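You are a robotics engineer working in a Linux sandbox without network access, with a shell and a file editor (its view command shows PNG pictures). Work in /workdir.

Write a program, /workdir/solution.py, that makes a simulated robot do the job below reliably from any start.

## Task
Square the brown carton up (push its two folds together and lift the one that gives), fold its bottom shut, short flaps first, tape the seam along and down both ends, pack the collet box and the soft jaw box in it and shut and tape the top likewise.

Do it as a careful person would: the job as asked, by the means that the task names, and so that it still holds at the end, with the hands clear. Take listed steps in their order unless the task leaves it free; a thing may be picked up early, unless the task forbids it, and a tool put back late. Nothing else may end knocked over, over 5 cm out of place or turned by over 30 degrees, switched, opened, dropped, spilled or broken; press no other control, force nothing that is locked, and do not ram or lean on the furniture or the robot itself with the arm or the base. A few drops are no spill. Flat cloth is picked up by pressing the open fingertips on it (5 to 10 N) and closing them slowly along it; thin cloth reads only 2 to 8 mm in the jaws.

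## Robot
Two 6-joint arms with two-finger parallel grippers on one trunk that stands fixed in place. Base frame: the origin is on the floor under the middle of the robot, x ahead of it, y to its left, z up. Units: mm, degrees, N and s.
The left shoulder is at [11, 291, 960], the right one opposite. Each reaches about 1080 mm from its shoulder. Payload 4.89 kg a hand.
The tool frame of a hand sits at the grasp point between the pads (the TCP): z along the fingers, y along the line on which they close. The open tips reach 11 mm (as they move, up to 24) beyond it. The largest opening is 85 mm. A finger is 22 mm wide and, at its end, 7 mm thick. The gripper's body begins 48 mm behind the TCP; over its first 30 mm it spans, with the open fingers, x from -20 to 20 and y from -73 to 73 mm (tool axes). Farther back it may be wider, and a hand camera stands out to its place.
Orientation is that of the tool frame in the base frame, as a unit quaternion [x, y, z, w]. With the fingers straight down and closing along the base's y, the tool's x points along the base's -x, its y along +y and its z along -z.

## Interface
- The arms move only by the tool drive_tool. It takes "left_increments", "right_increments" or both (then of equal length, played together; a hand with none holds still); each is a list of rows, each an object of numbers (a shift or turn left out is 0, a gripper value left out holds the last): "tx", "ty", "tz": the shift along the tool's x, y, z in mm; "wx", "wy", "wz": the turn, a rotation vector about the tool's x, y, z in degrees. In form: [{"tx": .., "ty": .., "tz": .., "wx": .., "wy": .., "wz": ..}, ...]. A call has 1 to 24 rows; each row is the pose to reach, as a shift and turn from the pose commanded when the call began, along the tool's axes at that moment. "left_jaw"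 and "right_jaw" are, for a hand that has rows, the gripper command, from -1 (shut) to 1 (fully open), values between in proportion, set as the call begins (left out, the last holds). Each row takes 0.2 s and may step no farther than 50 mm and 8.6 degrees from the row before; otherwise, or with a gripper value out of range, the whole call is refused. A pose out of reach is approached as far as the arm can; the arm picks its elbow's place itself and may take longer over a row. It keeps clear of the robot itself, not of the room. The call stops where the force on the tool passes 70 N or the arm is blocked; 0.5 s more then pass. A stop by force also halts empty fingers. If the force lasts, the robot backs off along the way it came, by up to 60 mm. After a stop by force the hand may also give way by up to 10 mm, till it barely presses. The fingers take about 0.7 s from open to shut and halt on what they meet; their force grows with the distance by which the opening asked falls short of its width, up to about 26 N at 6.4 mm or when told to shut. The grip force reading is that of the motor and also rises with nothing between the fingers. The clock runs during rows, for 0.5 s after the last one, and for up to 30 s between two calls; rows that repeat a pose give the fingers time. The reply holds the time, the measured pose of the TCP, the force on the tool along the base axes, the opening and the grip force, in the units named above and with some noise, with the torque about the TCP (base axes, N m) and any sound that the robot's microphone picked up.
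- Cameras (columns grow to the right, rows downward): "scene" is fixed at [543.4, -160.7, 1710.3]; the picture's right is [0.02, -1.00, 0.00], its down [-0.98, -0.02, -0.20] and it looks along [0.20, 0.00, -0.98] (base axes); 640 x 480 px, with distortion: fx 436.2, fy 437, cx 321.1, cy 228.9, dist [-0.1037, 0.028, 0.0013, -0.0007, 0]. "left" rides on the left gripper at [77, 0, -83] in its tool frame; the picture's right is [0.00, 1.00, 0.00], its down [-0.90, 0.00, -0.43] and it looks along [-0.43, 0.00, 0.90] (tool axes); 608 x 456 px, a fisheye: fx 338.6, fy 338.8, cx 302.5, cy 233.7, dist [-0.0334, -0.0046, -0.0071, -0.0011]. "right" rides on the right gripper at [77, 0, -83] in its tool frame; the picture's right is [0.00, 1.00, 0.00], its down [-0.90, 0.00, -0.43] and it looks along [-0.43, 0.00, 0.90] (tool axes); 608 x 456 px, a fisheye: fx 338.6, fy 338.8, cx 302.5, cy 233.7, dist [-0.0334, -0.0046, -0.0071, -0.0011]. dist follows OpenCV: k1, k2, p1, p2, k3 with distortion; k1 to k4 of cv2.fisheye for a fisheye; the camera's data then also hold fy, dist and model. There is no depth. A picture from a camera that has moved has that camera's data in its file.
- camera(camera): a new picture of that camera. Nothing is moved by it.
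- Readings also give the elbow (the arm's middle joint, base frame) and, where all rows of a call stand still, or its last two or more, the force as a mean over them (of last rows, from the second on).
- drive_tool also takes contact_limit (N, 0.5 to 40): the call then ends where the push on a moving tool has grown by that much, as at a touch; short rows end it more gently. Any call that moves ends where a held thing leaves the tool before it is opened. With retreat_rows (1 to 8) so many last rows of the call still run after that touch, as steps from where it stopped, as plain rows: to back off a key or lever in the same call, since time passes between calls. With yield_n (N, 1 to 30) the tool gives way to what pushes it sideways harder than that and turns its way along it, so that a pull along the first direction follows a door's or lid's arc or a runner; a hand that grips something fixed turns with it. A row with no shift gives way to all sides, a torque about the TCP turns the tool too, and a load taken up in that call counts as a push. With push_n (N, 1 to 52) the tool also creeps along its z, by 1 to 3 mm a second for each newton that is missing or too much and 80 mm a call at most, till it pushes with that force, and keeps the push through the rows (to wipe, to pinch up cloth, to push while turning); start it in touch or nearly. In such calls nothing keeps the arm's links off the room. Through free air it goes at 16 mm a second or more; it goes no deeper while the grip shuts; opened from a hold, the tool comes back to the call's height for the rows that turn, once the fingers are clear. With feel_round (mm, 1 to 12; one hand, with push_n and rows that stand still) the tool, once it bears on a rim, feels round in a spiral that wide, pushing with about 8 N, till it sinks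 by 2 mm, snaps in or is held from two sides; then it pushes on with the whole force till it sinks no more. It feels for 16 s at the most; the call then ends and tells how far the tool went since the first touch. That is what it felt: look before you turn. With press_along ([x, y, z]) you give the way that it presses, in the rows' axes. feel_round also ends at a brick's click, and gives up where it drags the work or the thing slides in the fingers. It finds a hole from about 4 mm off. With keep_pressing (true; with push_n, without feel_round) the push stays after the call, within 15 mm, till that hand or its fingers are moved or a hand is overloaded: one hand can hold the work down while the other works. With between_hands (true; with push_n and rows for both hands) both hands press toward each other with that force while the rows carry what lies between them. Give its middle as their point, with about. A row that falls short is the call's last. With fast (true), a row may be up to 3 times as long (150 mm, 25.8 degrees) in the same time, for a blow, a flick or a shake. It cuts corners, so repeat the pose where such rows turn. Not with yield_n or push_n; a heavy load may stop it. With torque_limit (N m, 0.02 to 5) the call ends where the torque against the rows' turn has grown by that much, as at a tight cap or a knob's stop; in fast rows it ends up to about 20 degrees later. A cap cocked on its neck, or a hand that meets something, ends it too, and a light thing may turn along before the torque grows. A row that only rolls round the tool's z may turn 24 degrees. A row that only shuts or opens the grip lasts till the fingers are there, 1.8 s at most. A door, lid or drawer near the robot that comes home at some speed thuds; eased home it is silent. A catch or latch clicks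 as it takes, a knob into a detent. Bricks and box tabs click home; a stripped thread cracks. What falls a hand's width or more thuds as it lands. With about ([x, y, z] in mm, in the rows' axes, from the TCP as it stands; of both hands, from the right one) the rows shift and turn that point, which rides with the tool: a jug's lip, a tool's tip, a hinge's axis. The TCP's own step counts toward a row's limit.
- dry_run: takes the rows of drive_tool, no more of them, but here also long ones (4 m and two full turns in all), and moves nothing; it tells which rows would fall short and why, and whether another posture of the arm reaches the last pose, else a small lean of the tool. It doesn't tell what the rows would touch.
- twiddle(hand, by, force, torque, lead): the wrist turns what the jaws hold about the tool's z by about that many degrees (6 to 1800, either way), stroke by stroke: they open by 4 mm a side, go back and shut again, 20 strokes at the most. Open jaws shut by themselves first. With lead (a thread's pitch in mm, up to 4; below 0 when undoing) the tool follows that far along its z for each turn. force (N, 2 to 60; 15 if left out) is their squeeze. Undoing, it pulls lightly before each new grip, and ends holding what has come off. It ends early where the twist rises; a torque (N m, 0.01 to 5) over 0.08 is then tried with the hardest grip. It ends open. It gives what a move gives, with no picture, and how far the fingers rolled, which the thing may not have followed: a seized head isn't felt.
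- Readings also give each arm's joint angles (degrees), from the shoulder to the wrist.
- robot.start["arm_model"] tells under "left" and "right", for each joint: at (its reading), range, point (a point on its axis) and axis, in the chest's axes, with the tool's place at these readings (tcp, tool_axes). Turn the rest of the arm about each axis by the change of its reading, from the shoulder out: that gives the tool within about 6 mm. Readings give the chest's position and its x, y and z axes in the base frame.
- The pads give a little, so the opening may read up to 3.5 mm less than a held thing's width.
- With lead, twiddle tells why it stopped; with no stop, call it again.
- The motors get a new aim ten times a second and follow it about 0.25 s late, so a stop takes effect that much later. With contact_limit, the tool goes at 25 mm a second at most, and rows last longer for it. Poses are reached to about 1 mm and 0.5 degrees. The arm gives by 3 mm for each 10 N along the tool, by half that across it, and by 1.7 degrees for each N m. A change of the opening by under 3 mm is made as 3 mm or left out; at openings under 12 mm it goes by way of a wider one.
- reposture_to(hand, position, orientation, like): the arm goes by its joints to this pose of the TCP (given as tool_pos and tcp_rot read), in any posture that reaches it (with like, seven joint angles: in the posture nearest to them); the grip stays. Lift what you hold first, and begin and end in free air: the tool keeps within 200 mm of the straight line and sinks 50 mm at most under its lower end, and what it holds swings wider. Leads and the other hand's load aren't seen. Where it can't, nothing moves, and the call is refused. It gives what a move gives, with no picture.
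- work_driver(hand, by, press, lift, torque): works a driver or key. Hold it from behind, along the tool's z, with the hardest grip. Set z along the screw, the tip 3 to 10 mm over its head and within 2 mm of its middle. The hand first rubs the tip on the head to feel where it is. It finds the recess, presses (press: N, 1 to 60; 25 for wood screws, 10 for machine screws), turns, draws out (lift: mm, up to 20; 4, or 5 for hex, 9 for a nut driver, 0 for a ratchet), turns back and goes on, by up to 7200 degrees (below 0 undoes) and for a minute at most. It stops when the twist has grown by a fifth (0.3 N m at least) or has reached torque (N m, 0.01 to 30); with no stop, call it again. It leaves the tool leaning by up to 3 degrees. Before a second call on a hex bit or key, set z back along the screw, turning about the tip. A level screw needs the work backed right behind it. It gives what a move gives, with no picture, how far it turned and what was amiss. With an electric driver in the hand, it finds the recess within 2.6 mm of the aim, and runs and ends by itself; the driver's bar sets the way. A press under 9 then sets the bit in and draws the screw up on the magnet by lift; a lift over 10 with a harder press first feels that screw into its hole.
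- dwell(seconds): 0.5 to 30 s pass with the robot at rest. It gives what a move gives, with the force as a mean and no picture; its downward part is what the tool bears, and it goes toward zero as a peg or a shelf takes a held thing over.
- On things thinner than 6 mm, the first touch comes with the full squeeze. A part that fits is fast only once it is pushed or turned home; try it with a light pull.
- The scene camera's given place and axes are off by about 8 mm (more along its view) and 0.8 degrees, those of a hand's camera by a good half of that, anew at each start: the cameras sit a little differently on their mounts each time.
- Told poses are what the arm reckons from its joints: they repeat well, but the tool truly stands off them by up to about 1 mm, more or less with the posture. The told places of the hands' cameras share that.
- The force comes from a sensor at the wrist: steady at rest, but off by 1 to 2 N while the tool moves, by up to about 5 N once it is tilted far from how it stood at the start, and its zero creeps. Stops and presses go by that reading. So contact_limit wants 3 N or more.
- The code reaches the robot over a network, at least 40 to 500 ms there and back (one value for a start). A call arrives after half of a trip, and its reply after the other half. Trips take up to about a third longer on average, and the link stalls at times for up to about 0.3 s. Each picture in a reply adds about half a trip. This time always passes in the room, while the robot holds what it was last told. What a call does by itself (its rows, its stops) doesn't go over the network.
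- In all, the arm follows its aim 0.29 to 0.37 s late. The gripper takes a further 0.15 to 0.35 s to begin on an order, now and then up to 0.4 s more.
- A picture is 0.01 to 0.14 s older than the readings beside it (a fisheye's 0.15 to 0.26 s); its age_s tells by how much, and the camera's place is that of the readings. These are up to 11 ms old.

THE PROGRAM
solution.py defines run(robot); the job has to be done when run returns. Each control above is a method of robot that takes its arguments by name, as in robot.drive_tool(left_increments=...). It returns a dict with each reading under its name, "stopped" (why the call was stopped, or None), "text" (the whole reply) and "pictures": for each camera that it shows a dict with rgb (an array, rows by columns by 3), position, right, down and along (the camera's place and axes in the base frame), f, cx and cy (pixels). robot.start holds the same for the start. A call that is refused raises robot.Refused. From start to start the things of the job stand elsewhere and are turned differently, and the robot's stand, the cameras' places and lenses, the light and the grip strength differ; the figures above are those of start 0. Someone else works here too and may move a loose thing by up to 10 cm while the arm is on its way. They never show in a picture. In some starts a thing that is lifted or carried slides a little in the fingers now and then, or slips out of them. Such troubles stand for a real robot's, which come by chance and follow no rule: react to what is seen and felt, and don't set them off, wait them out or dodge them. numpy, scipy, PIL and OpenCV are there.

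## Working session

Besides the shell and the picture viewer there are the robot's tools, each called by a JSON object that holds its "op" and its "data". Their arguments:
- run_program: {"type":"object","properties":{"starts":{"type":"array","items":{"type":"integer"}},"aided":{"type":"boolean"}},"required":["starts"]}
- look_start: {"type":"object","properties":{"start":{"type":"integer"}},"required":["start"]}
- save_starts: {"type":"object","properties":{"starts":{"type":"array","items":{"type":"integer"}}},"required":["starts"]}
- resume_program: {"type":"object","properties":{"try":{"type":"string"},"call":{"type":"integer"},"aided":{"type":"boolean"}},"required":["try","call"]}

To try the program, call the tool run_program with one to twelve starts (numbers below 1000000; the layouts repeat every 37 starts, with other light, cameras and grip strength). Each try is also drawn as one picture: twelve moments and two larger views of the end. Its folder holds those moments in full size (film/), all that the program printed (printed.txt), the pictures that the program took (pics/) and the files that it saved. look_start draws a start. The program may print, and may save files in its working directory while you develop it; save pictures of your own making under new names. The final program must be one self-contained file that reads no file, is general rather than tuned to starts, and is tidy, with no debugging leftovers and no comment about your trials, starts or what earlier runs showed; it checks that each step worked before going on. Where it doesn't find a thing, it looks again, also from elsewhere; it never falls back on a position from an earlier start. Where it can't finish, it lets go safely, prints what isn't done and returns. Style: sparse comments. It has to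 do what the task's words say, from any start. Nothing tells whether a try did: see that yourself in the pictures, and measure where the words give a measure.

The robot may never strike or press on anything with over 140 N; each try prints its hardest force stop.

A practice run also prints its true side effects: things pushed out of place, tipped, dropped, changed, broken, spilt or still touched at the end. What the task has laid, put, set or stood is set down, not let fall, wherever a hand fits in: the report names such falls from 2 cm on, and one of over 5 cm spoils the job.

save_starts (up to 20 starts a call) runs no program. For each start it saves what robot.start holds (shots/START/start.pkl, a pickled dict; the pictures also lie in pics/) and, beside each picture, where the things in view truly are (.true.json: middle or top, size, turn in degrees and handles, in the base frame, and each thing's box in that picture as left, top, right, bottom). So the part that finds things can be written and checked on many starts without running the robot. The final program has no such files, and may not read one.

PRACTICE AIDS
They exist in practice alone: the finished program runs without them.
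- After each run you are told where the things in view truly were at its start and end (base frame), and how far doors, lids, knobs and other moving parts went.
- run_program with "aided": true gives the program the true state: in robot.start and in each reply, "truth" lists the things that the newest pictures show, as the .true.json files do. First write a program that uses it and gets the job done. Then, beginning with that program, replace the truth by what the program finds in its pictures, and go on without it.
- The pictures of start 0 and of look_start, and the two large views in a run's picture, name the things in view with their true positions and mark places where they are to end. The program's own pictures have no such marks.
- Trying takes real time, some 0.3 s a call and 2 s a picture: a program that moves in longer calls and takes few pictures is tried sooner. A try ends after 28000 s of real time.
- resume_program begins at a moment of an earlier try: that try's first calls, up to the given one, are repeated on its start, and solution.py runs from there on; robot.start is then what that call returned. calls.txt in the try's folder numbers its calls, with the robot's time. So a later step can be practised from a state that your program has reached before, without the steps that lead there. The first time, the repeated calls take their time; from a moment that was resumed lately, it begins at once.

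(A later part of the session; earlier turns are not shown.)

```bash
cd /workdir; cat dev/job.py
```

```text
# ---------------------------------------------------------------- one pass of the tape gun

class Taping:
    """Gun poses are the roller's place along and above the middle of the seam, and the handle's angle."""

    def __init__(self, job):
        self.job, self.arms = job, job.arms
        self.a, self.v = job.carton.ways
        self.top = job.carton.centre + UP * ON_BOTTOM
        self.angle = READY_ANGLE
        self.hold = None    # the left hand's pose while it holds the carton down

    def gun(self, along, height, angle):
        return compose(gun_upright(self.top + self.a * along + UP * height, -self.a, angle), self.job.gun_grip)

    def roller(self):
        gun = compose(self.arms.pose('right'), inverse(self.job.gun_grip))
        return np.array([self.a, self.v, UP]) @ (located(gun, ROLLER) - self.top)

    def move(self, *points, step=8, **options):
        self.angle = points[-1][2]
        done = self.arms.move(right=[self.gun(*p) for p in points], step=step, twist=5, carrying=['right'], **options)
        SAY(self.job, f"{np.array(points[-1])} {self.roller()} w{self.arms.width('right')} {self.arms.heard[-30:]}")
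        if not self.job.holds_gun():
            raise Trouble('the tape gun slipped out')
        if np.linalg.norm(self.arms.force('right')) > 22:
            raise Trouble('the tape gun is caught')
        return done

    def check_grip(self):
        if not self.job.see_grip():
            raise Trouble('the tape gun slid in the fingers')

    def bear_on_end(self, side, height, angle):
        """Feels for an end wall and presses the roller on it. Returns where it touches and where to keep it."""
        self.arms.tare('right')
        if self.move((side * 102, height, angle), contact_limit=4):
            raise Trouble('the roller did not meet the end of the carton')
        wall = self.roller()[0]
        for depth in (3.5, 4.7, 6):
            self.move((wall - side * depth, height, angle), left=self.hold, step=3)
            if side * self.arms.force('right') @ self.a > 4:
                break
        return wall, wall - side * depth

    def up_right_end(self):
        hold = placed(self.top - self.a * 65 - UP * 4, leaning(-self.a, 25), [11, 0, 18])
        self.arms.come_down(self.top[2] + 90, {'left': 62}, left=shifted(hold, UP * 55))
        self.arms.move(left=hold, step=6)
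        self.hold = hold
        self.check_grip()
        if not self.move((135, -46, 135), contact_limit=8):
            raise Trouble('the tape gun met something')
        self.check_grip()
        wall, x = self.bear_on_end(1, -46, 135)
        self.move((x, -12, 135))
        self.move((wall - 1.5, -5.5, 110), (wall - 1.5, 2, 90), (wall - 4.5, 6.5, 75), (wall - 10.5, 8, 68),
                  (82, 7, 66), (45, 7, 66))
        return wall - LONG - 15

    def along_seam(self, middle):
        """The left hand makes way and holds the carton at its far edge."""
        arms, a = self.arms, self.a
        hold = placed(self.top - a * 40 + self.v * 58 - UP * 5, leaning(self.v, 40), [11, 0, TIP])
        lifted = shifted(arms.aim['left'], UP * 30)
        off, over = shifted(lifted, UP * 20 - a * 30), shifted(hold, UP * 45 - a * 30)
        self.hold = None
        arms.move(left=[lifted, off] + swing('left', off, over) + [shifted(hold, UP * 30)], jaws={'left': 0})
        self.hold = hold
        self.check_grip()
        self.move((45, 7, 66), left=hold)
        self.move((0, 7, 62), (-50, 7, 55), (middle - 97, 7, 45))
        self.move((middle - 113, 9, 40), (middle - 125, 2, 32), (middle - 125, -7, 24))

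    def down_left_end(self):
        self.check_grip()
        wall, _ = self.bear_on_end(-1, -7, 24)
        self.move((wall - 7, -7, 24), (wall - 7, -22, 24))      # the roller would catch on the wall's upper edge
        wall, x = self.bear_on_end(-1, -22, 24)
        self.move((x, -49, 31))
        self.arms.heard = ''
        for angle, gap in ((56, .5), (60, -1), (63, -2)):       # tips the blade onto the wall
            if 'snap' not in self.arms.heard:
                self.move((wall - gap, -45, 44), (wall - gap, -45, angle))

    def leave(self):
        """The carton is held down till the gun is away, since uncut tape would drag it."""
        if self.arms.width('right') > 8:
            x, _, height = self.roller()
            x += 30 * np.sign(x) * (height < 0)
            angle = np.clip(self.angle, 50, READY_ANGLE)
            over = [(0, 45, 75)] if x < 0 else []
            way = [(x, height, self.angle), (x, 45, angle), *over, (220, 45, READY_ANGLE)]
            self.arms.move(left=self.hold, right=[self.gun(*point) for point in way], step=45, twist=8, carrying=['right'])
        self.arms.settle('left')
        self.arms.lift('left', 35, step=10)

    def run(self):
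        try:
            self.along_seam(self.up_right_end())
            self.down_left_end()
        finally:
            self.leave()


# ---------------------------------------------------------------- the job

class Job:
    def __init__(self, robot):
        self.arms = Arms(robot)
        self.mounts = {camera: np.zeros(6) for camera in ('scene',) + HANDS}
        self.carton = self.table = self.leaflet = self.spot = None
        self.boxes, self.packed, self.seated, self.box_grip = {}, {}, set(), None
        self.gun = self.gun_home = self.gun_grip = None

    # ------------------------------------------------------------ looking

    def view(self, camera):
        return View(camera, self.arms.picture(camera), self.mounts)

    def passing(self):
        """A height at which the empty hands pass over the carton."""
        return max(self.carton.top + 45 if self.carton else 0, TABLE + 210)

    def view_from(self, hand, pose):
        self.arms.travel(self.passing(), jaws={hand: 85}, **{hand: pose})
        self.arms.wait()
        return self.view(hand)

    def go_home(self, *hands):
        away = [h for h in hands if np.linalg.norm(self.arms.aim[h][0] - HOME[h][0]) > 10]
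        if away:
            self.arms.travel(self.passing(), jaws={h: 85 for h in away}, **{h: HOME[h] for h in away})

    def search(self, finder, what, hands=HANDS):
        """Looks from above, then with the hands from several places."""
        self.go_home(*hands)
        found = finder(self.view('scene'))
        for hand in hands:
            spots = ((950, -400), (900, -150), (700, -250)) if hand == 'right' else ((600, 250), (550, 0), (750, 50))
            for spot in spots:
                if found is None:
                    self.go_home(*(h for h in hands if h != hand))
                    found = finder(self.view_from(hand, above(hand, spot, 200, 330)))
        if found is None:
            raise Trouble(f'the {what} is not in sight')
        return found

    def calibrate(self):
        """Finds the cameras' true mounts from views of the flat carton."""
        self.mounts.update({camera: np.zeros(6) for camera in self.mounts})
        guess = self.search(find_flat, 'carton')
        views = []
        for hand, yaws in (('left', (135, 225, 315)), ('right', (225, 135, 45))):
            views += [self.view_from(hand, above(hand, guess.xy, yaw, 190)) for yaw in yaws]
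            self.go_home(hand)
        views.append(self.view('scene'))
        pose, agree, against = fit(views, flat_carton, [*guess.xy, guess.yaw], [50, 50, 20], 'brown', cameras=tuple(self.mounts))
        LOG(self, 'calibrate', pose, agree, against)
        if agree < 300 or against > .06:
            raise Trouble('the views of the carton disagree')
        self.carton = Carton(pose[:2], pose[2])
        return views[-1]

    def survey(self):
        scene = self.calibrate()
        self.table, self.leaflet = find_table(scene) or self.search(find_table, 'table')
        for name in BOXES:
            self.boxes[name] = find_box(scene, name) or self.search(lambda view: find_box(view, name), name)
        self.gun, _ = find_gun(scene) or self.search(find_gun, 'tape gun')
        self.spot = self.work_spot()
        LOG(self, 'survey', self.spot, self.gun)

    def from_leaflet(self, point):
        return 1e3 if self.leaflet is None else -inside(self.leaflet, point)

    def clearance(self, point):
        """How far a point is from the leaflet and from the opened carton."""
        carton = self.carton
        if carton.corner < 8:
            return self.from_leaflet(point)
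        beside = np.abs((point - carton.centre) @ level(carton.yaw)) - [LONG + 10, WIDE + 30, carton.top - carton.centre[2]]
        return min(self.from_leaflet(point), beside.max())

    def room(self, pose):
        return min(self.clearance(point) for point in pose[0] + HAND_OUTLINE @ pose[1].T)

    def work_spot(self):
        a, v = level(WORK_YAW)[:2, :2].T
        gun = np.array([located(lying_gun(*self.gun), [x, y, 0])[:2]
                        for x, y in ((-150, 8), (-80, 8), (0, -50), (38, -64), (76, -50), (141, 40))])

        def cost(p):
            beside = (gun - p)[np.abs((gun - p) @ v) < 140] @ a
            lacks = (135 - inside(self.table, p), 245 - self.from_leaflet(p), 300 - beside.min(initial=1e3),
                     np.linalg.norm(p + a * 150 - SHOULDER[:2]) - 800)
            return np.linalg.norm(p - BEST_SPOT) + np.maximum(lacks, 0) @ [12, 6, 6, 3]
        return min((BEST_SPOT + a * i + v * j for i in range(-160, 61, 10) for j in range(-200, 101, 5)), key=cost)

    def end_views(self, hands, over):
        poses = {}
        for h in hands:
            out = SIDES[h] * self.carton.ways[0]
            options = [(np.array([*self.carton.xy, over]) + out * (175 - 5 * k), leaning(out, 12 - k)) for k in range(13)]
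            overhead_view = above(h, self.carton.xy, self.carton.yaw - 90, over + 40 - TABLE)
            poses[h] = next((pose for pose in options if slack(h, pose) > 6), overhead_view)
        self.arms.travel(over, jaws={h: 85 for h in hands}, **poses)
        self.arms.wait()
        return [self.view(h) for h in hands]

    def see_carton(self, hands=HANDS, others=()):
        """Fits the opened carton, as it should be or as one of the `others`, to views of its ends."""
        def best(fits):
            return max(fits, key=lambda f: f[1] * (1 - 1.5 * f[2]) * (1.15 if f is fits[0] else 1))

        guesses = [self.carton, *others]
        for attempt in range(4):
            views = self.end_views(hands, max(g.top for g in guesses) + 45)
            carton, agree, against = best([g.fitted(views) for g in guesses])
            if agree < 30 * len(views) or against > .2:
                LOG(self, 'poor', carton.xy, carton.yaw, agree, against)
                near = best([self.carton._replace(xy=self.carton.xy + [i, j], yaw=self.carton.yaw + spin).fitted(views, 20.)
                             for i, j, spin in product(range(-90, 91, 45), range(-90, 91, 45), (0, -30, 30))])[0]
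                carton, agree, against = best([g._replace(xy=near.xy, yaw=near.yaw).fitted(views) for g in guesses]
                                              + [(carton, agree, against)])
            LOG(self, 'carton', carton.turns, np.array([*carton.xy, carton.yaw, carton.corner, *carton.upper]), agree, against)
            if agree >= 30 * len(views) and against <= .35:
                moved, self.carton = np.linalg.norm(carton.xy - self.carton.xy), carton
                if moved < 60:
                    return views
            elif attempt:
                self.carton = self.carton._replace(xy=self.search(find_opened, 'carton', hands))
            guesses = [g._replace(xy=self.carton.xy, yaw=self.carton.yaw) for g in guesses]
        raise Trouble('the carton is not as it should be')

    # ------------------------------------------------------------ sliding things

    def stroke(self, hand, path, height, opening):
        """Poses that take the fingertips along a path of x, y and turn, as far as the arm reaches."""
        path = np.array(path, float)
        path = np.vstack([np.linspace(p, q, int(np.abs((q - p) / [15, 15, 4]).max()) + 2) for p, q in zip(path, path[1:])])
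        tip = np.interp(opening, (0, 60, 85), (TIP, 18.5, 11))

        def reached(side, lean):
            poses = (placed([x, y, height], leaning(heading(side + spin), lean), [11 * np.sign(lean), 0, tip]) for x, y, spin in path)
            return list(takewhile(lambda pose: slack(hand, pose) > 8, poses)), lean

        def merit(option):
            poses, lean = option
            return 25 * len(poses) - abs(lean) + min(min(slack(hand, p), 30) + 5 * min(self.room(p), 20) for p in poses[::3])

        options = [reached(side, lean) for side in range(0, 360, 15) for lean in (0, 20, -20, 35, -35, -50)]
        if not any(poses for poses, _ in options):
            raise Trouble('a thing lies out of reach')
        return max((option for option in options if option[0]), key=merit)[0]

    def drag(self, hand, path, height, opening):
        """Presses the fingertips on a thing and slides it. False if it was not there."""
        arms, poses = self.arms, self.stroke(hand, path, height, opening)
        arms.travel(self.passing(), jaws={hand: opening}, **{hand: shifted(poses[0], UP * 25)})
        touched = not arms.move(step=4, contact_limit=5, **{hand: shifted(poses[0], -UP * 8)})
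        level_off = arms.aim[hand][0][2] - poses[0][0][2]
        on_it = touched and level_off < 8
        if on_it:
            arms.move(**{hand: [shifted(pose, UP * (level_off - 4)) for pose in poses]})
        SAY(self, f'dragged {on_it} off {level_off:.1f} {len(poses)} z {poses[0][1][:, 2]}')
        arms.lift(hand, 35)
        return on_it

    # ------------------------------------------------------------ the boxes

    def loose_boxes(self):
        return [name for name in BOXES if name not in self.packed]

    def note_boxes(self, view):
        found = {name: find_box(view, name) for name in self.loose_boxes()}
        self.boxes.update({name: box for name, box in found.items() if box})
        return found

    def see_box(self, name):
        for attempt in range(3):
            found = self.note_boxes(self.view_from('left', above('left', self.boxes[name][0], 225 - 45 * attempt, 170)))[name]
            LOG(self, name, found, truth(self.arms).get(name, {}).get('centre'))
            if found:
                return
            self.boxes[name] = self.search(lambda view: find_box(view, name), name)
        raise Trouble(f'the {name} is not seen from near')

    def free_box(self, name):
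        """Slides a box away from what keeps the fingers from it."""
        pose, size = self.boxes[name]
        others = [self.boxes[other][0][:2] for other in self.loose_boxes() if other != name]

        def space(p):
            return min(self.clearance(np.array([*p, TABLE])) - 40, inside(self.table, p) - 30,
                       *(np.linalg.norm(p - other) - 70 for other in others))
        goal = max((pose[:2] + 50 * heading(way)[:2] for way in range(0, 360, 20)), key=space)
        self.drag('left', [(*pose[:2], 0), (*goal, 0)], TABLE + size[2], 20)
< truncated lines 301-609 >
...ps that cannot be bent far enough to stay flat are tucked under the far flap."""
        tucking = SPRING * short_fold < 85
        for _ in range(4):
            near, right, far, left = self.carton.upper
            if min(near, far) > 42:
                return
            if min(right, left) < 55:
                self.bend_flaps(self.at_short_flaps, range(0, short_fold + 1, short_fold // 15))
                self.expect(short=SPRING * short_fold)
                if min(self.carton.upper[1::2]) < 55:
                    continue
            if tucking and self.carton.upper[2] < 20:
                self.tuck()
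            near, _, far, _ = self.carton.upper
            lead = far - near if far - near > 15 else 0
            first = int(min(near, far - lead) // 10 * 10)
            if self.bend_flaps(self.at_long_flaps, range(first, 91, 10), lead, contact_limit=16):
                self.expect(52, 89, 52)
            else:
                tucking = True
                self.check_carton()
        if min(self.carton.upper) < 42:
            raise Trouble('the flaps do not fold')

    def fold_bottom(self):
        self.shut(150)

    def fold_top(self):
        self.shut(120)      # farther would meet the boxes

    # ------------------------------------------------------------ packing

    def splay(self):
        """Bends the long flaps outward to make room for the hand."""
        for _ in range(3):
            if max(self.carton.upper[::2]) < -15:
                return
            self.bend_flaps(lambda fold, gap=0.: self.at_long_flaps(fold, gap, 58., -1), range(0, -51, -10))
            self.expect(near=-25, far=-25)
        raise Trouble('the long flaps do not stay open')

    def at_box_inside(self, xy, yaw, size, rise):
        """The left hand at a box over the carton's floor, tilted a little to keep the knuckles off the end."""
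        a, v = self.carton.ways
        tilt = np.clip((self.carton.xy - xy) @ a[:2] / 3, -18, 18)
        middle = [*xy, self.carton.centre[2] - FLOOR + size[2] / 2 + rise]
        return placed(middle, turn(v, tilt) @ leaning(heading(yaw), 0), [8, 0, size[2] / 2 - 3])

    def lower_into_place(self, name):
        """Sets the box in the hand down crosswise in the freer half of the carton."""
        arms, (a, v), size = self.arms, self.carton.ways, self.boxes[name][1]
        side = -1 if sum(along for other, along in self.packed.items() if other != name) >= 0 else 1
        down = self.at_box_inside(self.carton.xy + (a * side * 35 + v * 6)[:2], self.carton.yaw - 90, size, 5)
        over = shifted(down, UP * (FLOOR + ON_FLAPS + 15))
        if arms.travel(over[0][2], left=over, carrying=['left']):
            if arms.move(left=shifted(down, UP * 10), step=8, contact_limit=8, carrying=['left']):
                self.set_down(down, size[1] + 14)
                self.seated.add(name)
        SAY(self, f"put {arms.aim['left'][0] - down[0]}")
        self.put_back()
        arms.move(left=raised('left', arms.aim['left'], over[0][2]), step=20)

    def retake_box(self, name, view):
        """Grips a box that fell into the carton, if it lies so that the fingers fit beside it."""
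        arms, across = self.arms, self.carton.yaw - 90
        found = find_box(view, name, self.carton.centre[2] - FLOOR, 'card')
        LOG(self, 'fallen', name, found, truth(arms).get(name, {}).get('centre'))
        if not found or abs(wrap(found[0][2] - across, 180)) > 30:
            return False
        pose, size = self.boxes[name] = found
        grip = self.at_box_inside(pose[:2], across + wrap(pose[2] - across, 180), size, 3)
        arms.travel(self.passing(), jaws={'left': size[1] + 18}, left=raised('left', grip, self.passing()))
        if arms.move(left=grip, step=8, contact_limit=6):
            arms.grip(5, left=0)
            self.box_grip = grip
            SAY(self, f"retook {arms.width('left')}")
            if abs(arms.width('left') - size[1]) < 8:
                return True
            self.set_down(grip, size[1] + 18)
        arms.move(left=raised('left', arms.aim['left'], self.passing()), step=20)
        return False

    def see_inside(self):
        self.go_home('right')
        view = self.view_from('left', above('left', self.carton.xy, self.carton.yaw - 90, 260))
        keep(self.arms, 'inside', view.data)
        places = {name: box_inside(view, name, self.carton) for name in BOXES}
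        self.packed = {name: along for name, along in places.items() if along is not None}
        LOG(self, 'inside', self.packed)
        return view

    def pack(self):
        self.splay()
        for _ in range(8):
            view = self.see_inside()
            name = next((name for name in BOXES if name not in self.seated or name not in self.packed), None)
            if name is None:
                return
            if name not in self.packed:
                self.take_box(name)
            elif not self.retake_box(name, view):
                print(f'The {name} fell into the carton and could not be set down again.')
                self.seated.add(name)
                continue
            self.lower_into_place(name)
            self.check_carton()
        raise Trouble('a box is not in the carton')

    # ------------------------------------------------------------ the tape gun

    def see_gun(self):
        for attempt in range(8):
            found = find_gun(self.view_from('right', above('right', self.gun, 200 + 25 * (attempt % 3), 260 + 35 * (attempt % 3))))
            self.gun, rest = found or self.search(find_gun, 'tape gun')
            LOG(self, 'gun', found, truth(self.arms).get('red tape gun', {}).get('centre'), truth(self.arms).get('red tape gun', {}).get('yaw'))
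            if found and rest == 'side':
                return
            if found and rest == 'wrong side':
                self.flip_gun()
            elif found:
                self.tip_gun(rest)
        raise Trouble('the tape gun is not seen lying on its side')

    def tip_gun(self, rest):
        """Tips a gun that stands on edge onto its side; a level push would only slide it."""
        arms, pose = self.arms, lying_gun(*self.gun, rest)
        start, end = (located(pose, [*HUB[:2], z]) for z in (-50, 40))
        poses = self.stroke('right', [(*start[:2], 0), (*end[:2], 0)], start[2] + 27, 0)
        arms.travel(self.passing(), jaws={'right': 0}, right=shifted(poses[0], UP * 60))
        if arms.move(right=poses[0], step=8, contact_limit=6):
            arms.move(right=shifted(poses[-1], UP * 40), step=10, contact_limit=15)
        arms.lift('right', 50)

    def flip_gun(self):
        """Lifts a gun on its wrong side by the tail till it hangs, rolls the wrist, and trails it down again."""
        arms, goal = self.arms, self.within_reach(trailing_grip(20), 12, [50, 50, 30])
        grip = compose(lying_gun(*self.gun, 'wrong side'), WRONG_SIDE_GRIP)
        down = [compose(lying_gun(*goal), trailing_grip(angle)) for angle in range(20, 91, 10)]
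        hanging = raised('right', shifted(grip, heading(self.gun[2]) * 100), down[0][0][2] + 15)
        way = [hanging] + swing('right', hanging, down[0])
        reached = min(slack('right', pose) for pose in [grip] + way) > 4
        if not (reached and self.room(grip) > 20 and gun_near(self.gun, goal, 150, 60)):
            self.drag_gun(goal, 'wrong side')
        elif self.grip_handle(grip):
            if arms.move(right=way, step=20, carrying=['right']):
                SAY(self, f"hanging {arms.width('right')} {truth(arms).get('red tape gun', {}).get('tilt')}")
                arms.move(right=down, step=8, contact_limit=15, carrying=['right'])
                SAY(self, f"trailed {arms.aim['right'][0] - down[-1][0]}")
            self.leave_handle()
            self.gun = goal

    def holds_gun(self):
        return abs(self.arms.width('right') - HANDLE) < 6

    def note_gun_home(self):
        if self.gun_home is None:
            self.gun_home = self.gun

    def grip_handle(self, grip):
        arms = self.arms
        arms.travel(TABLE + 130, jaws={'right': 70}, right=shifted(grip, UP * 50))
        if arms.move(right=grip, step=10, contact_limit=6):
            arms.grip(5, right=0)
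            if self.holds_gun():
                self.note_gun_home()
                return True
        self.leave_handle()
        return False

    def leave_handle(self):
        self.gun_grip = None
        self.arms.grip(right=70)
        self.arms.move(right=raised('right', backed(self.arms.aim['right'], 25), self.arms.aim['right'][0][2] + 70))

    def drag_gun(self, goal, rest='side'):
        """Slides and turns it with the fingertips on its roll, or on the plate behind the roll."""
        face, opening = (HUB, 76) if rest == 'side' else (PLATE, 40)
        start, end = (located(lying_gun(*pose, rest), face) for pose in (self.gun, goal))
        end = toward(SHOULDER[:2], end[:2], 960)
        path = [(*start[:2], 0), (*toward(end, start[:2], 100), 0), (*end, wrap(goal[2] - self.gun[2]))]
        if self.drag('right', path, start[2], opening):
            self.note_gun_home()
            self.gun = goal

    def slide_gun(self, goal):
        """By the end of its handle, which reaches farthest; a gun that lies askew is first dragged back."""
        (place, R), end = (compose(lying_gun(*pose), END_GRIP) for pose in (self.gun, goal))
        grips = [grip for grip in ((place, level(-skew) @ R) for skew in range(0, 41, 4))
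                 if slack('right', grip) > 8 and joint_travel('right', grip, end) < 100]
        if not grips or not gun_near(self.gun, goal, 200, 50):
            self.drag_gun(goal)
        elif self.grip_handle(grips[0]):
            self.arms.move(right=end, step=12, twist=3, carrying=['right'])
            self.leave_handle()
            self.gun = goal

    def within_reach(self, grip, spare, spread):
        """The pose of the gun, near its home, where the hand reaches this grip."""
        home = self.gun if self.gun_home is None else self.gun_home

        def cost(change):
            pose = home + change
            lacks = spare - slack('right', compose(lying_gun(*pose), grip)), 70 - inside(self.table, pose)
            return np.linalg.norm(change / spread) + np.maximum(lacks, 0).sum()
        return home + min((np.array([x, y, spin], float) for x in range(-200, 1, 10) for y in (-30, 0, 30)
                           for spin in range(-40, 1, 4)), key=cost)

    def gun_path(self, lying):
        """From just off the table to upright beside the carton."""
        a = heading(WORK_YAW)
        lifted = shifted(lying, UP * 60)
        ready = compose(gun_upright(np.array([*self.spot, TABLE + 150]) + a * 220, -a, READY_ANGLE), TAPING_GRIP)
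        return [lifted] + swing('right', lifted, ready)

    def see_grip(self):
        """Measures how the gun sits in the hand, from its red hub."""
        view, hand = self.view('right'), self.arms.pose('right')

        def hub(p):
            return blocks(disc(compose(hand, inverse(handle_grip(*p[:3]))), HUB + [0, p[3], 0], HUB_RADIUS, .1))
        p, agree, against = max((fit([view], hub, [GRIP_ALONG, GRIP_LEAN + droop, 1, 2], [10, 10, .7, 4], 'red', None, spacing=8.)
                                 for droop in (2, 12)), key=lambda f: f[1])
        LOG(self, 'grip', p, agree, against, {k: truth(self.arms).get('red tape gun', {}).get(k) for k in ('yaw', 'tilt')})
        if agree > 12:
            self.gun_grip = handle_grip(*p[:3])
        return agree > 12 and abs(p[0] - GRIP_ALONG) < 20 and abs(p[1] - GRIP_LEAN) < 16

    def take_gun(self):
        for _ in range(10):
            self.see_gun()
            grip = compose(lying_gun(*self.gun), TAPING_GRIP)
            goal = self.within_reach(TAPING_GRIP, 25, [50, 50, 30])
            if slack('right', grip) < 10 or not gun_near(self.gun, goal, 120, 35):
                self.slide_gun(goal)
            elif self.grip_handle(grip):
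                self.gun_grip = TAPING_GRIP
                if self.arms.move(right=self.gun_path(grip), step=35, twist=8, carrying=['right']):
                    self.arms.wait()
                    if self.see_grip():
                        return
                self.lay_gun_down()
        raise Trouble('the tape gun could not be taken')

    def lay_gun_down(self):
        arms = self.arms
        lying = compose(lying_gun(*self.gun), self.gun_grip)
        path = self.gun_path(lying)[::-1] + [shifted(lying, UP * 40)]
        if arms.width('right') > 8 and arms.move(right=path, step=35, twist=8, carrying=['right']):
            arms.move(right=shifted(lying, -UP * 3), step=5, contact_limit=12)
            SAY(self, f"laid {arms.aim['right'][0] - lying[0]}")
        self.leave_handle()

    def tape(self):
        for _ in range(3):
            self.take_gun()
            try:
                self.see_carton(('left',))
                if self.in_place():
                    Taping(self).run()
            finally:
                self.lay_gun_down()
                views = self.expect(90, 90, 90)
            for view in views: keep(self.arms, 'taped', view.data)
            if all([tape_shows(view, self.carton) for view in views]):
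                self.carton = self.carton._replace(upper=(90, 90, 90, 90))
                return
        raise Trouble('the tape does not cover the seam and both ends')

    def return_gun(self):
        goal = self.within_reach(END_GRIP, 8, [30, 30, 24])
        for _ in range(6):
            self.see_gun()
            if gun_near(self.gun, goal, 15, 5):
                return
            self.slide_gun(goal)
        raise Trouble('the tape gun is not back in its place')

    # ------------------------------------------------------------ the whole

    def withdraw(self):
        """Sets down what the hands hold and takes them out of the way."""
        arms = self.arms
        arms.settle(*HANDS)
        self.put_back()
        if self.gun_grip is not None:
            self.lay_gun_down()
        arms.grip(**{h: arms.width(h) + 12 for h in HANDS})
        for h in HANDS:
            with suppress(Trouble):
                arms.move(**{h: backed(arms.aim[h], 30)}, step=10)
        self.go_home(*HANDS)

    def attempt(self, step):
        """Tries a step several times. Returns what stood in the way, or None once it is done."""
        failure = None
        for _ in range(5):
            try:
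                if failure and self.carton and self.carton.corner > 8:
                    self.make_room()
                    self.check_carton()
                return step()
            except (Trouble, self.arms.robot.Refused) as trouble:
                LOG(self, 'TROUBLE', trouble)
                failure = str(trouble)
            with suppress(Trouble, self.arms.robot.Refused):
                self.withdraw()
        return failure

    def finish(self):
        self.return_gun()
        self.go_home(*HANDS)
```

```bash
cd /workdir; sed -n 298,612p dev/job.py
```

```text
                       *(np.linalg.norm(p - other) - 70 for other in others))
        goal = max((pose[:2] + 50 * heading(way)[:2] for way in range(0, 360, 20)), key=space)
        self.drag('left', [(*pose[:2], 0), (*goal, 0)], TABLE + size[2], 20)

    def take_box(self, name):
        """Lifts a box by its middle, a little off the table. Returns the hand's pose where it took it."""
        arms, blocked_at = self.arms, None
        for _ in range(6):
            self.see_box(name)
            (x, y, yaw), size = self.boxes[name]
            if blocked_at and np.hypot(x - blocked_at[0], y - blocked_at[1]) < 8:
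                self.free_box(name)
                blocked_at = None
                continue
            grips = [upright(np.array([x, y, TABLE + size[2] - 3]) - heading(way) * 8, way) for way in (yaw, yaw + 180)]
            grip = max(grips, key=lambda g: min(slack('left', g), 25) + min(self.room(g), 50))
            arms.travel(self.passing(), jaws={'left': size[1] + 16}, left=backed(grip, 150 if self.room(grip) < 20 else 40))
            if arms.move(left=grip, step=10, contact_limit=6):
                arms.grip(5, left=0)
                self.box_grip = grip
                arms.move(left=backed(grip, 48), step=15)
                SAY(self, f"took {arms.width('left')}")
                if abs(arms.width('left') - size[1] + 1.5) < 5:
                    return grip
                self.set_down(grip, 85)
            else:
                blocked_at = x, y
            arms.move(left=backed(arms.aim['left'], 70))
        raise Trouble(f'the {name} could not be taken')

    def set_down(self, pose, opening):
        """Lowers what the left hand holds till it bears, and lets go."""
        self.arms.move(left=shifted(pose, -UP * 8), step=4, contact_limit=4)
        self.arms.grip(4, left=opening)
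        self.box_grip = None

    def put_back(self):
        """Returns a box that is still in the hand to where it was taken."""
        grip, self.box_grip = self.box_grip, None
        if grip is None:
            return
        self.arms.wait(1.)
        if 25 < self.arms.width('left') < 60:
            if self.arms.travel(self.passing() + 40, left=backed(grip, 25), carrying=['left']):
                self.set_down(grip, 85)

    def aside(self, point):
        """How far a box at this point would stay clear of the carton's and the hands' room."""
        a, v = level(WORK_YAW)[:2, :2].T
        d = point - self.spot
        start, goal = self.carton.xy, self.spot + a * WIDE
        swept = min(np.linalg.norm(point - start - (goal - start) * s) for s in np.linspace(0, 1, 8))
        return min(np.linalg.norm(d) - 260, max(min(-385 - d @ a, -1), abs(d @ v) - 135), swept - 265)

    def parking_spot(self, name):
        a, v = level(WORK_YAW)[:2, :2].T
        other = next(pose[:2] for n, (pose, _) in self.boxes.items() if n != name)

        def cost(p):
            lacks = (70 - inside(self.table, p), 70 - inside(self.table, p + v * 100), 115 - self.from_leaflet(p),
                     125 - np.linalg.norm(p - other), 15 - self.aside(p), 10 - slack('left', upright([*p, TABLE + 40], 180)))
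            return np.linalg.norm(p - self.boxes[name][0][:2]) + np.maximum(lacks, 0) @ [40, 10, 20, 20, 15, 40]
        return min((self.spot + a * i + v * j for i in range(-520, -150, 15) for j in range(-150, 400, 15)), key=cost)

    def park_box(self, name):
        """Sets a box aside, carrying it low and round the leaflet."""
        arms, v = self.arms, heading(WORK_YAW + 90)
        spot = self.parking_spot(name)
        for _ in range(4):
            grip = self.take_box(name)
            size = self.boxes[name][1]
            down = upright([*(spot + v[:2] * 8), grip[0][2]], WORK_YAW - 90)
            front = 1e4 if self.leaflet is None else (self.leaflet[:, 0] @ v[:2]).min() - 140
            via = [shifted(pose, v * min(front - pose[0] @ v, 0) + UP * 48) for pose in (grip, down)]
            if arms.move(left=via[:1] + swing('left', *via) + [backed(down, 48), backed(down, 12)],
                         step=35, twist=8, carrying=['left']):
                self.set_down(down, size[1] + 16)
            self.boxes[name] = np.array([*arms.aim['left'][0][:2], WORK_YAW - 90]), size
            arms.move(left=backed(arms.aim['left'], 70))
            self.see_box(name)
            LOG(self, 'parked', name, self.boxes[name][0], spot)
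            if self.aside(self.boxes[name][0][:2]) > min(self.aside(spot) - 15, 0):
                return
        raise Trouble(f'the {name} stays in the way')

    def make_room(self):
        self.go_home(*HANDS)
        self.note_boxes(self.view('scene'))
        for name in sorted(self.loose_boxes(), key=lambda n: -self.aside(self.boxes[n][0][:2])):
            if self.aside(self.boxes[name][0][:2]) < 0:
                self.park_box(name)

    # ------------------------------------------------------------ squaring

    def see_flat(self):
        for attempt in range(3):
            found = find_flat(self.view_from('right', above('right', self.carton.xy, 225 - 45 * attempt, 230)))
            self.carton = found or self.search(find_flat, 'carton')
            if found:
                return
        raise Trouble('the flat carton is not seen from near')

    def slide_flat(self):
        """Slides the flat carton to the work spot, turning it where it has room. It lags behind the fingers' turn."""
        self.go_home('left')
        goal = self.spot + heading(WORK_YAW)[:2] * WIDE
        for _ in range(8):
            self.see_flat()
            start, spin = self.carton.xy, wrap(WORK_YAW - self.carton.yaw)
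            LOG(self, 'flat', start, self.carton.yaw)
            if np.linalg.norm(start - goal) < 15 and abs(spin) < 5:
                return
            path = [(*(start + (goal - start) * s), 1.3 * spin * t) for s, t in ((0, 0), (.7, .2), (1, .6), (1, 1))]
            if self.drag('right', path, TABLE + 2 * BOARD, 85):
                self.carton = Carton(goal, WORK_YAW)
        raise Trouble('the flat carton does not come to the work spot')

    def lift_fold(self):
        """Pushes the two folds together and lifts the right one past the square, since it springs back."""
        arms, corner, a = self.arms, self.carton.corner, self.carton.ways[0]
        foot = np.array([*self.carton.xy, TABLE]) - a * WIDE * cosd(corner)

        def left(s, h=3., lean=0.):
            return placed(foot + a * s + UP * (h + 22 * sind(lean)), leaning(-a, lean), [-11, 0, TIP])

        def right(s, h):
            return placed(foot + a * s + UP * h, leaning(a, 0), [-11, 0, TIP])

        def at(angle, squeeze=0.):
            radius = np.interp(angle, (45, 73), (140, 126))
            return {'left': left(squeeze - LONG, 3, np.interp(angle, (30, 40, 70), (0, 10, 50))),
                    'right': right(99 + radius * cosd(angle) - squeeze, max(radius * sind(angle) - 8 * max(cosd(angle), 0), 2))}

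        def squeeze():
            return min(SIDES[h] * arms.force(h) @ a for h in HANDS)

        first = corner if corner > 8 else 0
        beside = at(first, -12)
        arms.come_down(TABLE + 60 + 2 * WIDE * sind(corner), {h: 0 for h in HANDS}, **beside)
        if not first:
            arms.move(step=5, **paths([at(0, -4), at(0, 19), at(0, 19)]))
            SAY(self, 'squeezed')
            gives = squeeze() > 10
            if gives:
                rise = [at(*step) for step in ((6, 19), (9, 16), (13, 11), (20, 5), (30, 2), (40, 0))]
                arms.move(step=7, **paths(rise))
                SAY(self, 'risen')
                gives = squeeze() < 22
                if not gives:
                    arms.move(step=7, **paths([at(angle) for angle in (30, 20, 10)]))
            if not gives:
                arms.move(step=8, **beside)
                return False
        arms.move(step=7, **paths([at(angle) for angle in (*range(20, 121, 10), 125) if angle > (first or 40)]))
        SAY(self, 'lifted')
        arms.wait(SET_TIME)
        arms.move(right=[at(angle)['right'] for angle in (110, 95, 85)], step=12)
        arms.move(left=[left(-115, 3, 50), left(-200, 90, 50)], right=[right(140, 130), right(160, 190)], step=12)
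        self.carton = self.carton._replace(xy=foot[:2], corner=87.)
        return True

    def square(self):
        for _ in range(5):
            if self.carton.corner < 8:
                self.slide_flat()
            if self.lift_fold():
                xy, a = self.carton.xy, self.carton.ways[0][:2]
                self.see_carton(others=[self.carton._replace(xy=xy + a * WIDE * cosd(c), corner=c) for c in (2, 25, 45, 65)])
                if abs(self.carton.corner - 90) < 7:
                    return
        raise Trouble('the carton does not stay square')

    # ------------------------------------------------------------ turning

    def hold_for(self, carton):
        """The first way to pinch the carton that both arms reach; its long sides are open while it lies."""
        for hold in HOLDS if carton.turns % 2 else HOLDS[:2]:
            if all(slack(h, pose) > 4 for h, pose in pinch(carton.centre, carton.yaw, CARRY_SWING, 40, hold).items()):
                return hold
        raise Trouble('the carton is out of reach')

    def handle(self, yaw, turning):
        """Takes the carton between the hands, turns its near side up if asked, and sets it on the work spot."""
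        arms, start = self.arms, self.carton
        hold = HOLDS[0] if turning else self.hold_for(start)
        goal = (start.turned() if turning else start)._replace(xy=self.spot, yaw=WORK_YAW + 15 if hold[0] else yaw)
        first, last = (-55., 35.) if turning else (CARRY_SWING, CARRY_SWING)
        between = heading(start.yaw + hold[0])

        def at_start(gap):
            return pinch(start.centre, start.yaw, first, gap, hold)

        def at_goal(rise, gap, swung=last):
            return pinch(goal.centre + UP * rise, goal.yaw, swung, gap, hold)

        arms.come_down(self.passing() if hold[0] else start.centre[2] + 60, {'left': 0, 'right': 60}, **at_start(45))
        arms.move(step=8, **paths([at_start(gap) for gap in (8, 3, -2, -2)]))
        SAY(self, f'pinched {hold}')
        if min(SIDES[h] * arms.force(h) @ between for h in HANDS) < 5:
            arms.move(step=8, **at_start(45))
            raise Trouble('the hands do not bear on the carton')
        height = TABLE + 155 if turning else start.centre[2] + 12
        steps = [pinch(np.array([*(start.xy + (goal.xy - start.xy) * s), height]), start.yaw + (goal.yaw - start.yaw) * s,
                       first + (last - first) * s, -2, hold) for s in np.linspace(0, 1, 16 if turning else 6)]
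        if arms.move(step=14, twist=6, carrying=HANDS, **paths(steps + [at_goal(8, -2)])):
            SAY(self, 'carried')
            arms.move(step=4, **at_goal(-1, -2))
            arms.move(step=8, **paths([at_goal(0, gap) for gap in (6, 30)]))
            arms.move(**at_goal(50, 40, CARRY_SWING))
        else:
            between = unit((arms.aim['right'][0] - arms.aim['left'][0]) * [1, 1, 0])
            arms.move(**{h: shifted(arms.aim[h], SIDES[h] * between * 35) for h in HANDS})
        self.carton = goal
        self.see_carton(others=[start, start._replace(xy=goal.xy, yaw=goal.yaw)])

    def lies_at(self, yaw, distance, angle):
        return np.linalg.norm(self.carton.xy - self.spot) < distance and abs(self.carton.yaw - yaw) < angle

    def turn_to(self, turns):
        for _ in range(12):
            yaw = TURN_YAW if self.carton.turns < turns else WORK_YAW
            placed_well = self.lies_at(yaw, 25, 6)
            if placed_well and self.carton.turns == turns:
                return
            self.handle(yaw, placed_well)
        raise Trouble('the carton does not stand as it should')

    def in_place(self):
        return self.lies_at(WORK_YAW, 45, 15)

    def check_carton(self, others=()):
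        """Looks at the carton and, if it stands and has been moved, brings it back to the work spot."""
        views = self.see_carton(others=others)
        if self.carton.turns % 2 and not self.in_place():
            self.make_room()
            self.turn_to(self.carton.turns)
            views = self.see_carton()
        return views

    def stand_up(self):
        self.turn_to(1)

    def turn_over(self):
        self.turn_to(3)

    # ------------------------------------------------------------ the flaps

    def at_short_flaps(self, fold, gap=0.):
        a, lean = self.carton.ways[0], np.interp(fold, (110, 165), (25, 10))
        return {h: on_flap(self.carton.centre + s * a * (LONG + BOARD / 2) + UP * (HIGH - 3.5), s * a, fold,
                           leaning(s * a, lean), gap=gap) for h, s in SIDES.items()}

    def at_long_flaps(self, fold, gap=0., radius=52., face=1):
        """The right hand at the near flap, the left at the far one."""
        a, v = self.carton.ways
        return {h: on_flap(self.carton.centre - s * v * (WIDE + BOARD / 2) + UP * (HIGH + .5), -s * v, fold,
                           leaning(s * a, 30), radius, gap, face) for h, s in SIDES.items()}

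    def bend_flaps(self, at, folds, lead=0, **options):
        """Bends two flaps through the folds, the left hand's ahead by `lead`, and lets the creases take a set."""
        arms = self.arms

        def both(fold, gap=0.):
            return {**at(fold, gap), 'left': at(min(fold + lead, max(folds)), gap)['left']}

        steps = [both(fold) for fold in folds]
        arms.come_down(self.carton.centre[2] + ON_FLAPS + 45, {h: 0 for h in HANDS}, **both(folds[0], 22))
        bent = arms.move(step=8, **paths(steps), **options)
        SAY(self, f'bent {bent}')
        if bent:
            arms.wait(SET_TIME)
        reached = int(np.argmin([np.linalg.norm(step['right'][0] - arms.aim['right'][0]) for step in steps]))
        back = [fold for fold in folds[:reached][::-2] if abs(fold) >= .4 * abs(folds[reached])] or folds[:1]
        arms.move(step=15, **paths([at(fold) for fold in back] + [at(back[-1], 25)]))
        return bent

    def expect(self, near=None, short=None, far=None):
        """Looks at the carton, whose flaps should now rest at these folds."""
        before = self.carton
        folds = (near, short, far, short)
        self.carton = before._replace(upper=tuple(old if new is None else new for old, new in zip(before.upper, folds)))
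        return self.check_carton([before])

    def tuck(self):
        """The right hand holds both short flaps down while the left creases the far flap over them."""
        arms, centre, (a, v) = self.arms, self.carton.centre, self.carton.ways
        hold = upright(centre - v * 35 + UP * (HIGH + 7), self.carton.yaw - 90)
        corner = centre + v * (WIDE + BOARD / 2) - a * (LONG - 11) + UP * HIGH

        def on_corner(fold):
            way = UP * cosd(fold) - v * sind(fold)
            return corner + way * 60, axes(a * cosd(40) - way * sind(40), -a * sind(40) - way * cosd(40))

        first = self.carton.upper[2]
        arms.come_down(centre[2] + ON_FLAPS + 45, {'left': 50, 'right': 85},
                       left=backed(on_corner(first), 50), right=backed(hold, 50))
        arms.move(left=on_corner(first), right=hold, step=8)
        arms.grip(4, left=0)
        SAY(self, f"pinched {arms.width('left')}")
        pinched = abs(arms.width('left') - BOARD) < 2
        if pinched:
            arms.move(left=[on_corner(fold) for fold in np.linspace(first, 63, 14)], step=10)
        arms.move(right=backed(hold, 110))
        if pinched:
            arms.wait(SET_TIME)
            arms.move(left=[on_corner(fold) for fold in (55, 45, 35)], step=10)
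        arms.grip(left=30)
        arms.move(left=backed(arms.aim['left'], 55), step=15)
        self.expect(short=85, far=33)

    def shut(self, short_fold):
        """Short flaps that cannot be bent far enough to stay flat are tucked under the far flap."""
        tucking = SPRING * short_fold < 85
        for _ in range(4):
            near, right, far, left = self.carton.upper
```

```bash
cd /workdir; cat dev/base.py; cat dev/run.py; cat dev/final.py; cat dev/mk.sh dev/mkx.sh; cat dev/x12.py
```

```text
import re
from contextlib import suppress
from itertools import product, takewhile
from typing import NamedTuple

import numpy as np
import cv2
from scipy.spatial.transform import Rotation

UP = np.array([0., 0., 1.])
HANDS = ('left', 'right')
SIDES = {'left': -1, 'right': 1}
TIP = 23.5          # shut fingertips beyond the TCP
HAND_OUTLINE = np.array([[98, 0, -105], [-56, 0, -100], [0, 73, -60], [0, -73, -60]])


class Trouble(Exception):
    pass


# ---------------------------------------------------------------- geometry

def unit(v):
    v = np.asarray(v, float)
    return v / np.linalg.norm(v)


def cosd(a):
    return np.cos(np.radians(a))


def sind(a):
    return np.sin(np.radians(a))


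def heading(yaw):
    return np.array([cosd(yaw), sind(yaw), 0.])


def wrap(angle, period=360):
    return (angle + period / 2) % period - period / 2


def turn(axis, angle):
    return Rotation.from_rotvec(unit(axis) * np.radians(angle)).as_matrix()


def axes(z, x):
    z = unit(z)
    x = unit(x - z * (x @ z))
    return np.column_stack([x, np.cross(z, x), z])


def leaning(side, lean):
    """Tool axes with the wrist leaning toward `side` and the camera on that side."""
    return axes(-UP * cosd(lean) - side * sind(lean), side * cosd(lean) - UP * sind(lean))


def placed(point, R, offset):
    """The pose that puts the tool point `offset` at `point`."""
    return np.asarray(point, float) - R @ np.asarray(offset, float), R


def located(pose, point):
    return pose[0] + pose[1] @ np.asarray(point, float)


def toward(start, goal, most):
    return start + (goal - start) * min(1., most / (np.linalg.norm(goal - start) + 1e-9))


def shifted(pose, by):
    return pose[0] + by, pose[1]


def compose(A, B):
    return A[0] + A[1] @ B[0], A[1] @ B[1]


def inverse(A):
    return -A[1].T @ A[0], A[1].T


def backed(pose, by):
    return pose[0] - pose[1][:, 2] * by, pose[1]


def angle_between(A, B):
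    return np.degrees(Rotation.from_matrix(A.T @ B).magnitude())


# ---------------------------------------------------------------- kinematics

MIRROR = np.diag([1., -1., 1.])
SHOULDER = np.array([60., -420., 960.])
UPPER, FORE, SIDE, WRIST, HAND = 425., 392., 134., 100., 242.
LIMITS = np.array([[-170, 170], [-95, 112], [2, 164], [-66, 273], [0, 170], [-175, 175]], float)


def solve(hand, pose):
    """Joint angles, the stretch from shoulder to wrist, and the points of the arm."""
    p, R = pose
    if hand == 'left':
        p, R = MIRROR @ p, MIRROR @ R @ MIRROR
    z = R[:, 2]
    w = p - HAND * z - SHOULDER
    q1 = np.arctan2(w[1], w[0]) - np.arcsin(min(1., SIDE / np.hypot(w[0], w[1])))
    out = np.array([np.cos(q1), np.sin(q1), 0.])
    side = np.cross(UP, out)
    link = unit(np.cross(z, side) + 1e-9)
    w1 = w - WRIST * link
    stretch = np.hypot(w1 @ out, w1[2])
    q3 = np.arccos(np.clip((stretch ** 2 - UPPER ** 2 - FORE ** 2) / (2 * UPPER * FORE), -1, 1))
    q2 = np.arctan2(w1 @ out, w1[2]) - np.arctan2(FORE * np.sin(q3), UPPER + FORE * np.cos(q3))
    q4 = q2 + q3 + np.pi / 2 - np.arctan2(link @ out, link[2])
    q5 = np.arccos(np.clip(z @ side, -1, 1))
    q6 = np.arctan2(R[:, 0] @ np.cross(link, z), -R[:, 0] @ link)
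    q = np.degrees([q1, q2, q3, q4, q5, q6])
    q[3] = wrap(q[3] - 103.5) + 103.5
    elbow = UPPER * (out * np.sin(q2) + UP * np.cos(q2))
    points = SHOULDER + np.array([138 * side, elbow + 138 * side, elbow + 7 * side, w1 - 127 * side,
                                  w1, w, w + WRIST * z, w + HAND * z])
    return q, stretch, points @ MIRROR if hand == 'left' else points


def tool_axes(hand, q):
    out = heading(q[0])
    side = np.cross(UP, out)
    pitch = q[1] + q[2] + 90 - q[3]
    link = out * sind(pitch) + UP * cosd(pitch)
    z = cosd(q[4]) * side + sind(q[4]) * np.cross(side, link)
    R = axes(z, -cosd(q[5]) * link + sind(q[5]) * np.cross(link, z))
    return MIRROR @ R @ MIRROR if hand == 'left' else R


def slack(hand, pose):
    """Positive where the arm reaches the pose; about degrees or mm to spare."""
    q, stretch, _ = solve(hand, pose)
    return min((q - LIMITS[:, 0]).min(), (LIMITS[:, 1] - q).min(), q[4] - 8, UPPER + FORE - 2 - stretch)


def joint_travel(hand, start, goal):
    return np.abs(solve(hand, goal)[0] - solve(hand, start)[0]).max()


def raised(hand, pose, height):
    """The pose taken up to a height, and drawn toward the shoulder if it is out of reach there."""
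    p = pose[0] + UP * max(0., height - pose[0][2])
    inward = unit((SHOULDER * [1, SIDES[hand], 1] - p) * [1, 1, 0])
    options = [(p + inward * back, pose[1]) for back in range(0, int(p[2] - pose[0][2]) + 1, 10)]
    return next((option for option in options if slack(hand, option) > 5), options[0])


def swing(hand, start, goal):
    """A straight path whose turn follows the joints, so that none passes its end."""
    qa, qb = solve(hand, start)[0], solve(hand, goal)[0]
    n = int(max(np.abs(qb - qa)[3:].max() / 12, angle_between(start[1], goal[1]) / 12)) + 1
    return [(start[0] + (goal[0] - start[0]) * s, tool_axes(hand, qa + (qb - qa) * s))
            for s in np.arange(1, n) / n] + [goal]


# ---------------------------------------------------------------- the arms

class Arms:
    def __init__(self, robot):
        self.robot = robot
        self.read = dict(robot.start)
        self.aim = {h: self.pose(h) for h in HANDS}
        self.zero = {h: np.zeros(3) for h in HANDS}
        self.heard = ''

    def pose(self, hand):
        return (np.array(self.read[hand + '_tool_pos'], float),
                Rotation.from_quat(self.read[hand + '_tcp_rot']).as_matrix())

    def force(self, hand):
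        return np.array(self.read[hand + '_force'], float) - self.zero[hand]

    def width(self, hand):
        return float(self.read[hand + '_width'])

    def wait(self, seconds=.5):
        self.read.update(self.robot.dwell(seconds=seconds))

    def tare(self, *hands):
        self.wait()
        for h in hands:
            self.zero[h] = np.array(self.read[h + '_force'], float)

    def picture(self, camera):
        self.read.update(self.robot.camera(camera=camera))
        return self.read['pictures'][camera]

    def rows(self, paths, step, twist):
        at = dict(self.aim)
        rows = {h: [] for h in paths}
        for i in range(max(len(p) for p in paths.values())):
            to = {h: p[min(i, len(p) - 1)] for h, p in paths.items()}
            n = max(max(np.linalg.norm(to[h][0] - at[h][0]) / step, angle_between(at[h][1], to[h][1]) / twist)
                    for h in paths)
            n = int(n - 1e-6) + 1
            for h in paths:
                spin = Rotation.from_matrix(at[h][1].T @ to[h][1]).as_rotvec()
                rows[h] += [(at[h][0] + (to[h][0] - at[h][0]) * s, at[h][1] @ Rotation.from_rotvec(spin * s).as_matrix())
                            for s in np.arange(1, n + 1) / n]
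                at[h] = to[h]
        return rows

    def move(self, left=None, right=None, step=30., twist=7., jaws=None, carrying=(), **options):
        """Drives through poses; jaws are openings in mm. False if a touch, or the loss of what is carried, ended it."""
        paths = {h: p if isinstance(p, list) else [p] for h, p in zip(HANDS, (left, right)) if p is not None}
        rows = self.rows(paths, step, twist)
        while any(rows.values()):
            call = dict(options)
            for h in rows:
                p0, R0 = self.aim[h]
                call[h + '_increments'] = [
                    dict(zip(('tx', 'ty', 'tz', 'wx', 'wy', 'wz'), map(float, [
                        *(R0.T @ (p - p0)), *Rotation.from_matrix(R0.T @ R).as_rotvec(degrees=True)])))
                    for p, R in rows[h][:24]]
                if jaws and h in jaws:
                    call[h + '_jaw'] = float(np.clip(jaws[h] / 42.5 - 1, -1, 1))
            reply = self.robot.drive_tool(**call)
            self.read.update(reply)
            self.heard += ' ' + (reply.get('heard') or '')
            DEBUG(self, reply)
            if reply['stopped']:
                self.settle(*HANDS)
                lost = 'left the tool' in reply['stopped']
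                if 'as much as was asked' in reply['stopped'] or lost and any(h + ' hand' in reply['stopped'] for h in carrying):
                    return False
                if not lost:
                    raise Trouble('a move was stopped')
                done = max(int(re.search(r'row (\d+)', reply['stopped']).group(1)) - 1, 0)
                rows = self.rows({h: rows[h][done:] for h in rows}, step, twist)
                continue
            for h in rows:
                self.aim[h], rows[h] = rows[h][:24][-1], rows[h][24:]
                if any(key.startswith(h + ' hand') for key in reply):
                    miss = np.linalg.norm(self.pose(h)[0] - self.aim[h][0]) + angle_between(self.pose(h)[1], self.aim[h][1])
                    if miss > 10:
                        self.settle(h)
                        raise Trouble(f'the {h} arm fell short')
        return True

    def settle(self, *hands):
        self.aim.update({h: self.pose(h) for h in hands})

    def grip(self, rows=3, **jaws):
        self.move(jaws=jaws, **{h: [self.aim[h]] * rows for h in jaws})

    def lift(self, hand, by, **options):
        self.move(**{hand: raised(hand, self.aim[hand], self.aim[hand][0][2] + by)}, **options)

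    def travel(self, height, jaws=None, carrying=(), **goals):
        """Up to `height`, across and down to the goals."""
        paths = {}
        self.settle(*goals)
        for h, goal in goals.items():
            a, b = raised(h, self.aim[h], height), raised(h, goal, height)
            paths[h] = a, swing(h, a, b), goal
        n = max(len(p[1]) for p in paths.values())
        paths = {h: [a] + [mid[(i * len(mid)) // n] for i in range(n)] + [goal] for h, (a, mid, goal) in paths.items()}
        return self.move(jaws=jaws, step=45., twist=8., carrying=carrying, **paths)

    def come_down(self, height, jaws, **goals):
        """Travels to above the goals and lowers the hands gently."""
        self.travel(height, jaws, **{h: raised(h, goal, height) for h, goal in goals.items()})
        if not self.move(step=5, contact_limit=8, **goals):
            raise Trouble('a hand met something on its way down')
        self.tare(*goals)


def run(robot):
    job = Job(robot)
    steps = [('find the things', job.survey), ('make room', job.make_room), ('square the carton', job.square),
             ('stand it bottom up', job.stand_up), ('fold the bottom', job.fold_bottom), ('tape the bottom', job.tape),
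             ('turn it over', job.turn_over), ('pack the boxes', job.pack), ('fold the top', job.fold_top),
             ('tape the top', job.tape), ('put the tape gun back', job.finish)]
    for i, (_, step) in enumerate(steps):
        failure = job.attempt(step)
        if failure:
            if job.gun_home is not None and step != job.finish:
                job.attempt(job.finish)
            print(f'Stopped, since {failure}. Not done: ' + ', '.join(name for name, _ in steps[i:]) + '.')
            return
    print('The carton is packed and taped.')
import re,ast
src=''.join(open('/workdir/dev/'+f).read() for f in ('base.py','vision.py','find.py','poses.py','job.py','run.py'))
out=[l for l in src.split('\n') if not re.match(r'\s*(for view in views: )?(DEBUG|LOG|SAY|keep)\(',l)]
src='\n'.join(out).replace("all([tape_shows(view, self.carton) for view in views])","all(tape_shows(view, self.carton) for view in views)")
ast.parse(src); assert not re.search(r'DEBUG|LOG|SAY|truth',src)
open('/workdir/solution.py','w').write(src); print(len(out),'lines')
#!/bin/bash
# usage: mk.sh LAST [run-prefix step]
cd /workdir/dev
R=None; if [ -n "$2" ]; then R="'$(ls -d /workdir/runs/$2*)/s$3.pkl'"; python3 -c "import pickle;print('call',pickle.load(open($R,'rb'))['calls'])"; fi
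(cat base.py vision.py find.py poses.py job.py dbg.py tail.py; cat plan.py; echo "RESUME=$R; LAST=$1") > ../solution.py; python3 -c "import ast;ast.parse(open('/workdir/solution.py').read())"
#!/bin/bash
# usage: mkx.sh xfile LAST run step
cd /workdir/dev; ./mk.sh $2 $3 $4; cat $1 >> ../solution.py

Job.fold_bottom=lambda self: self.shut(120)
```

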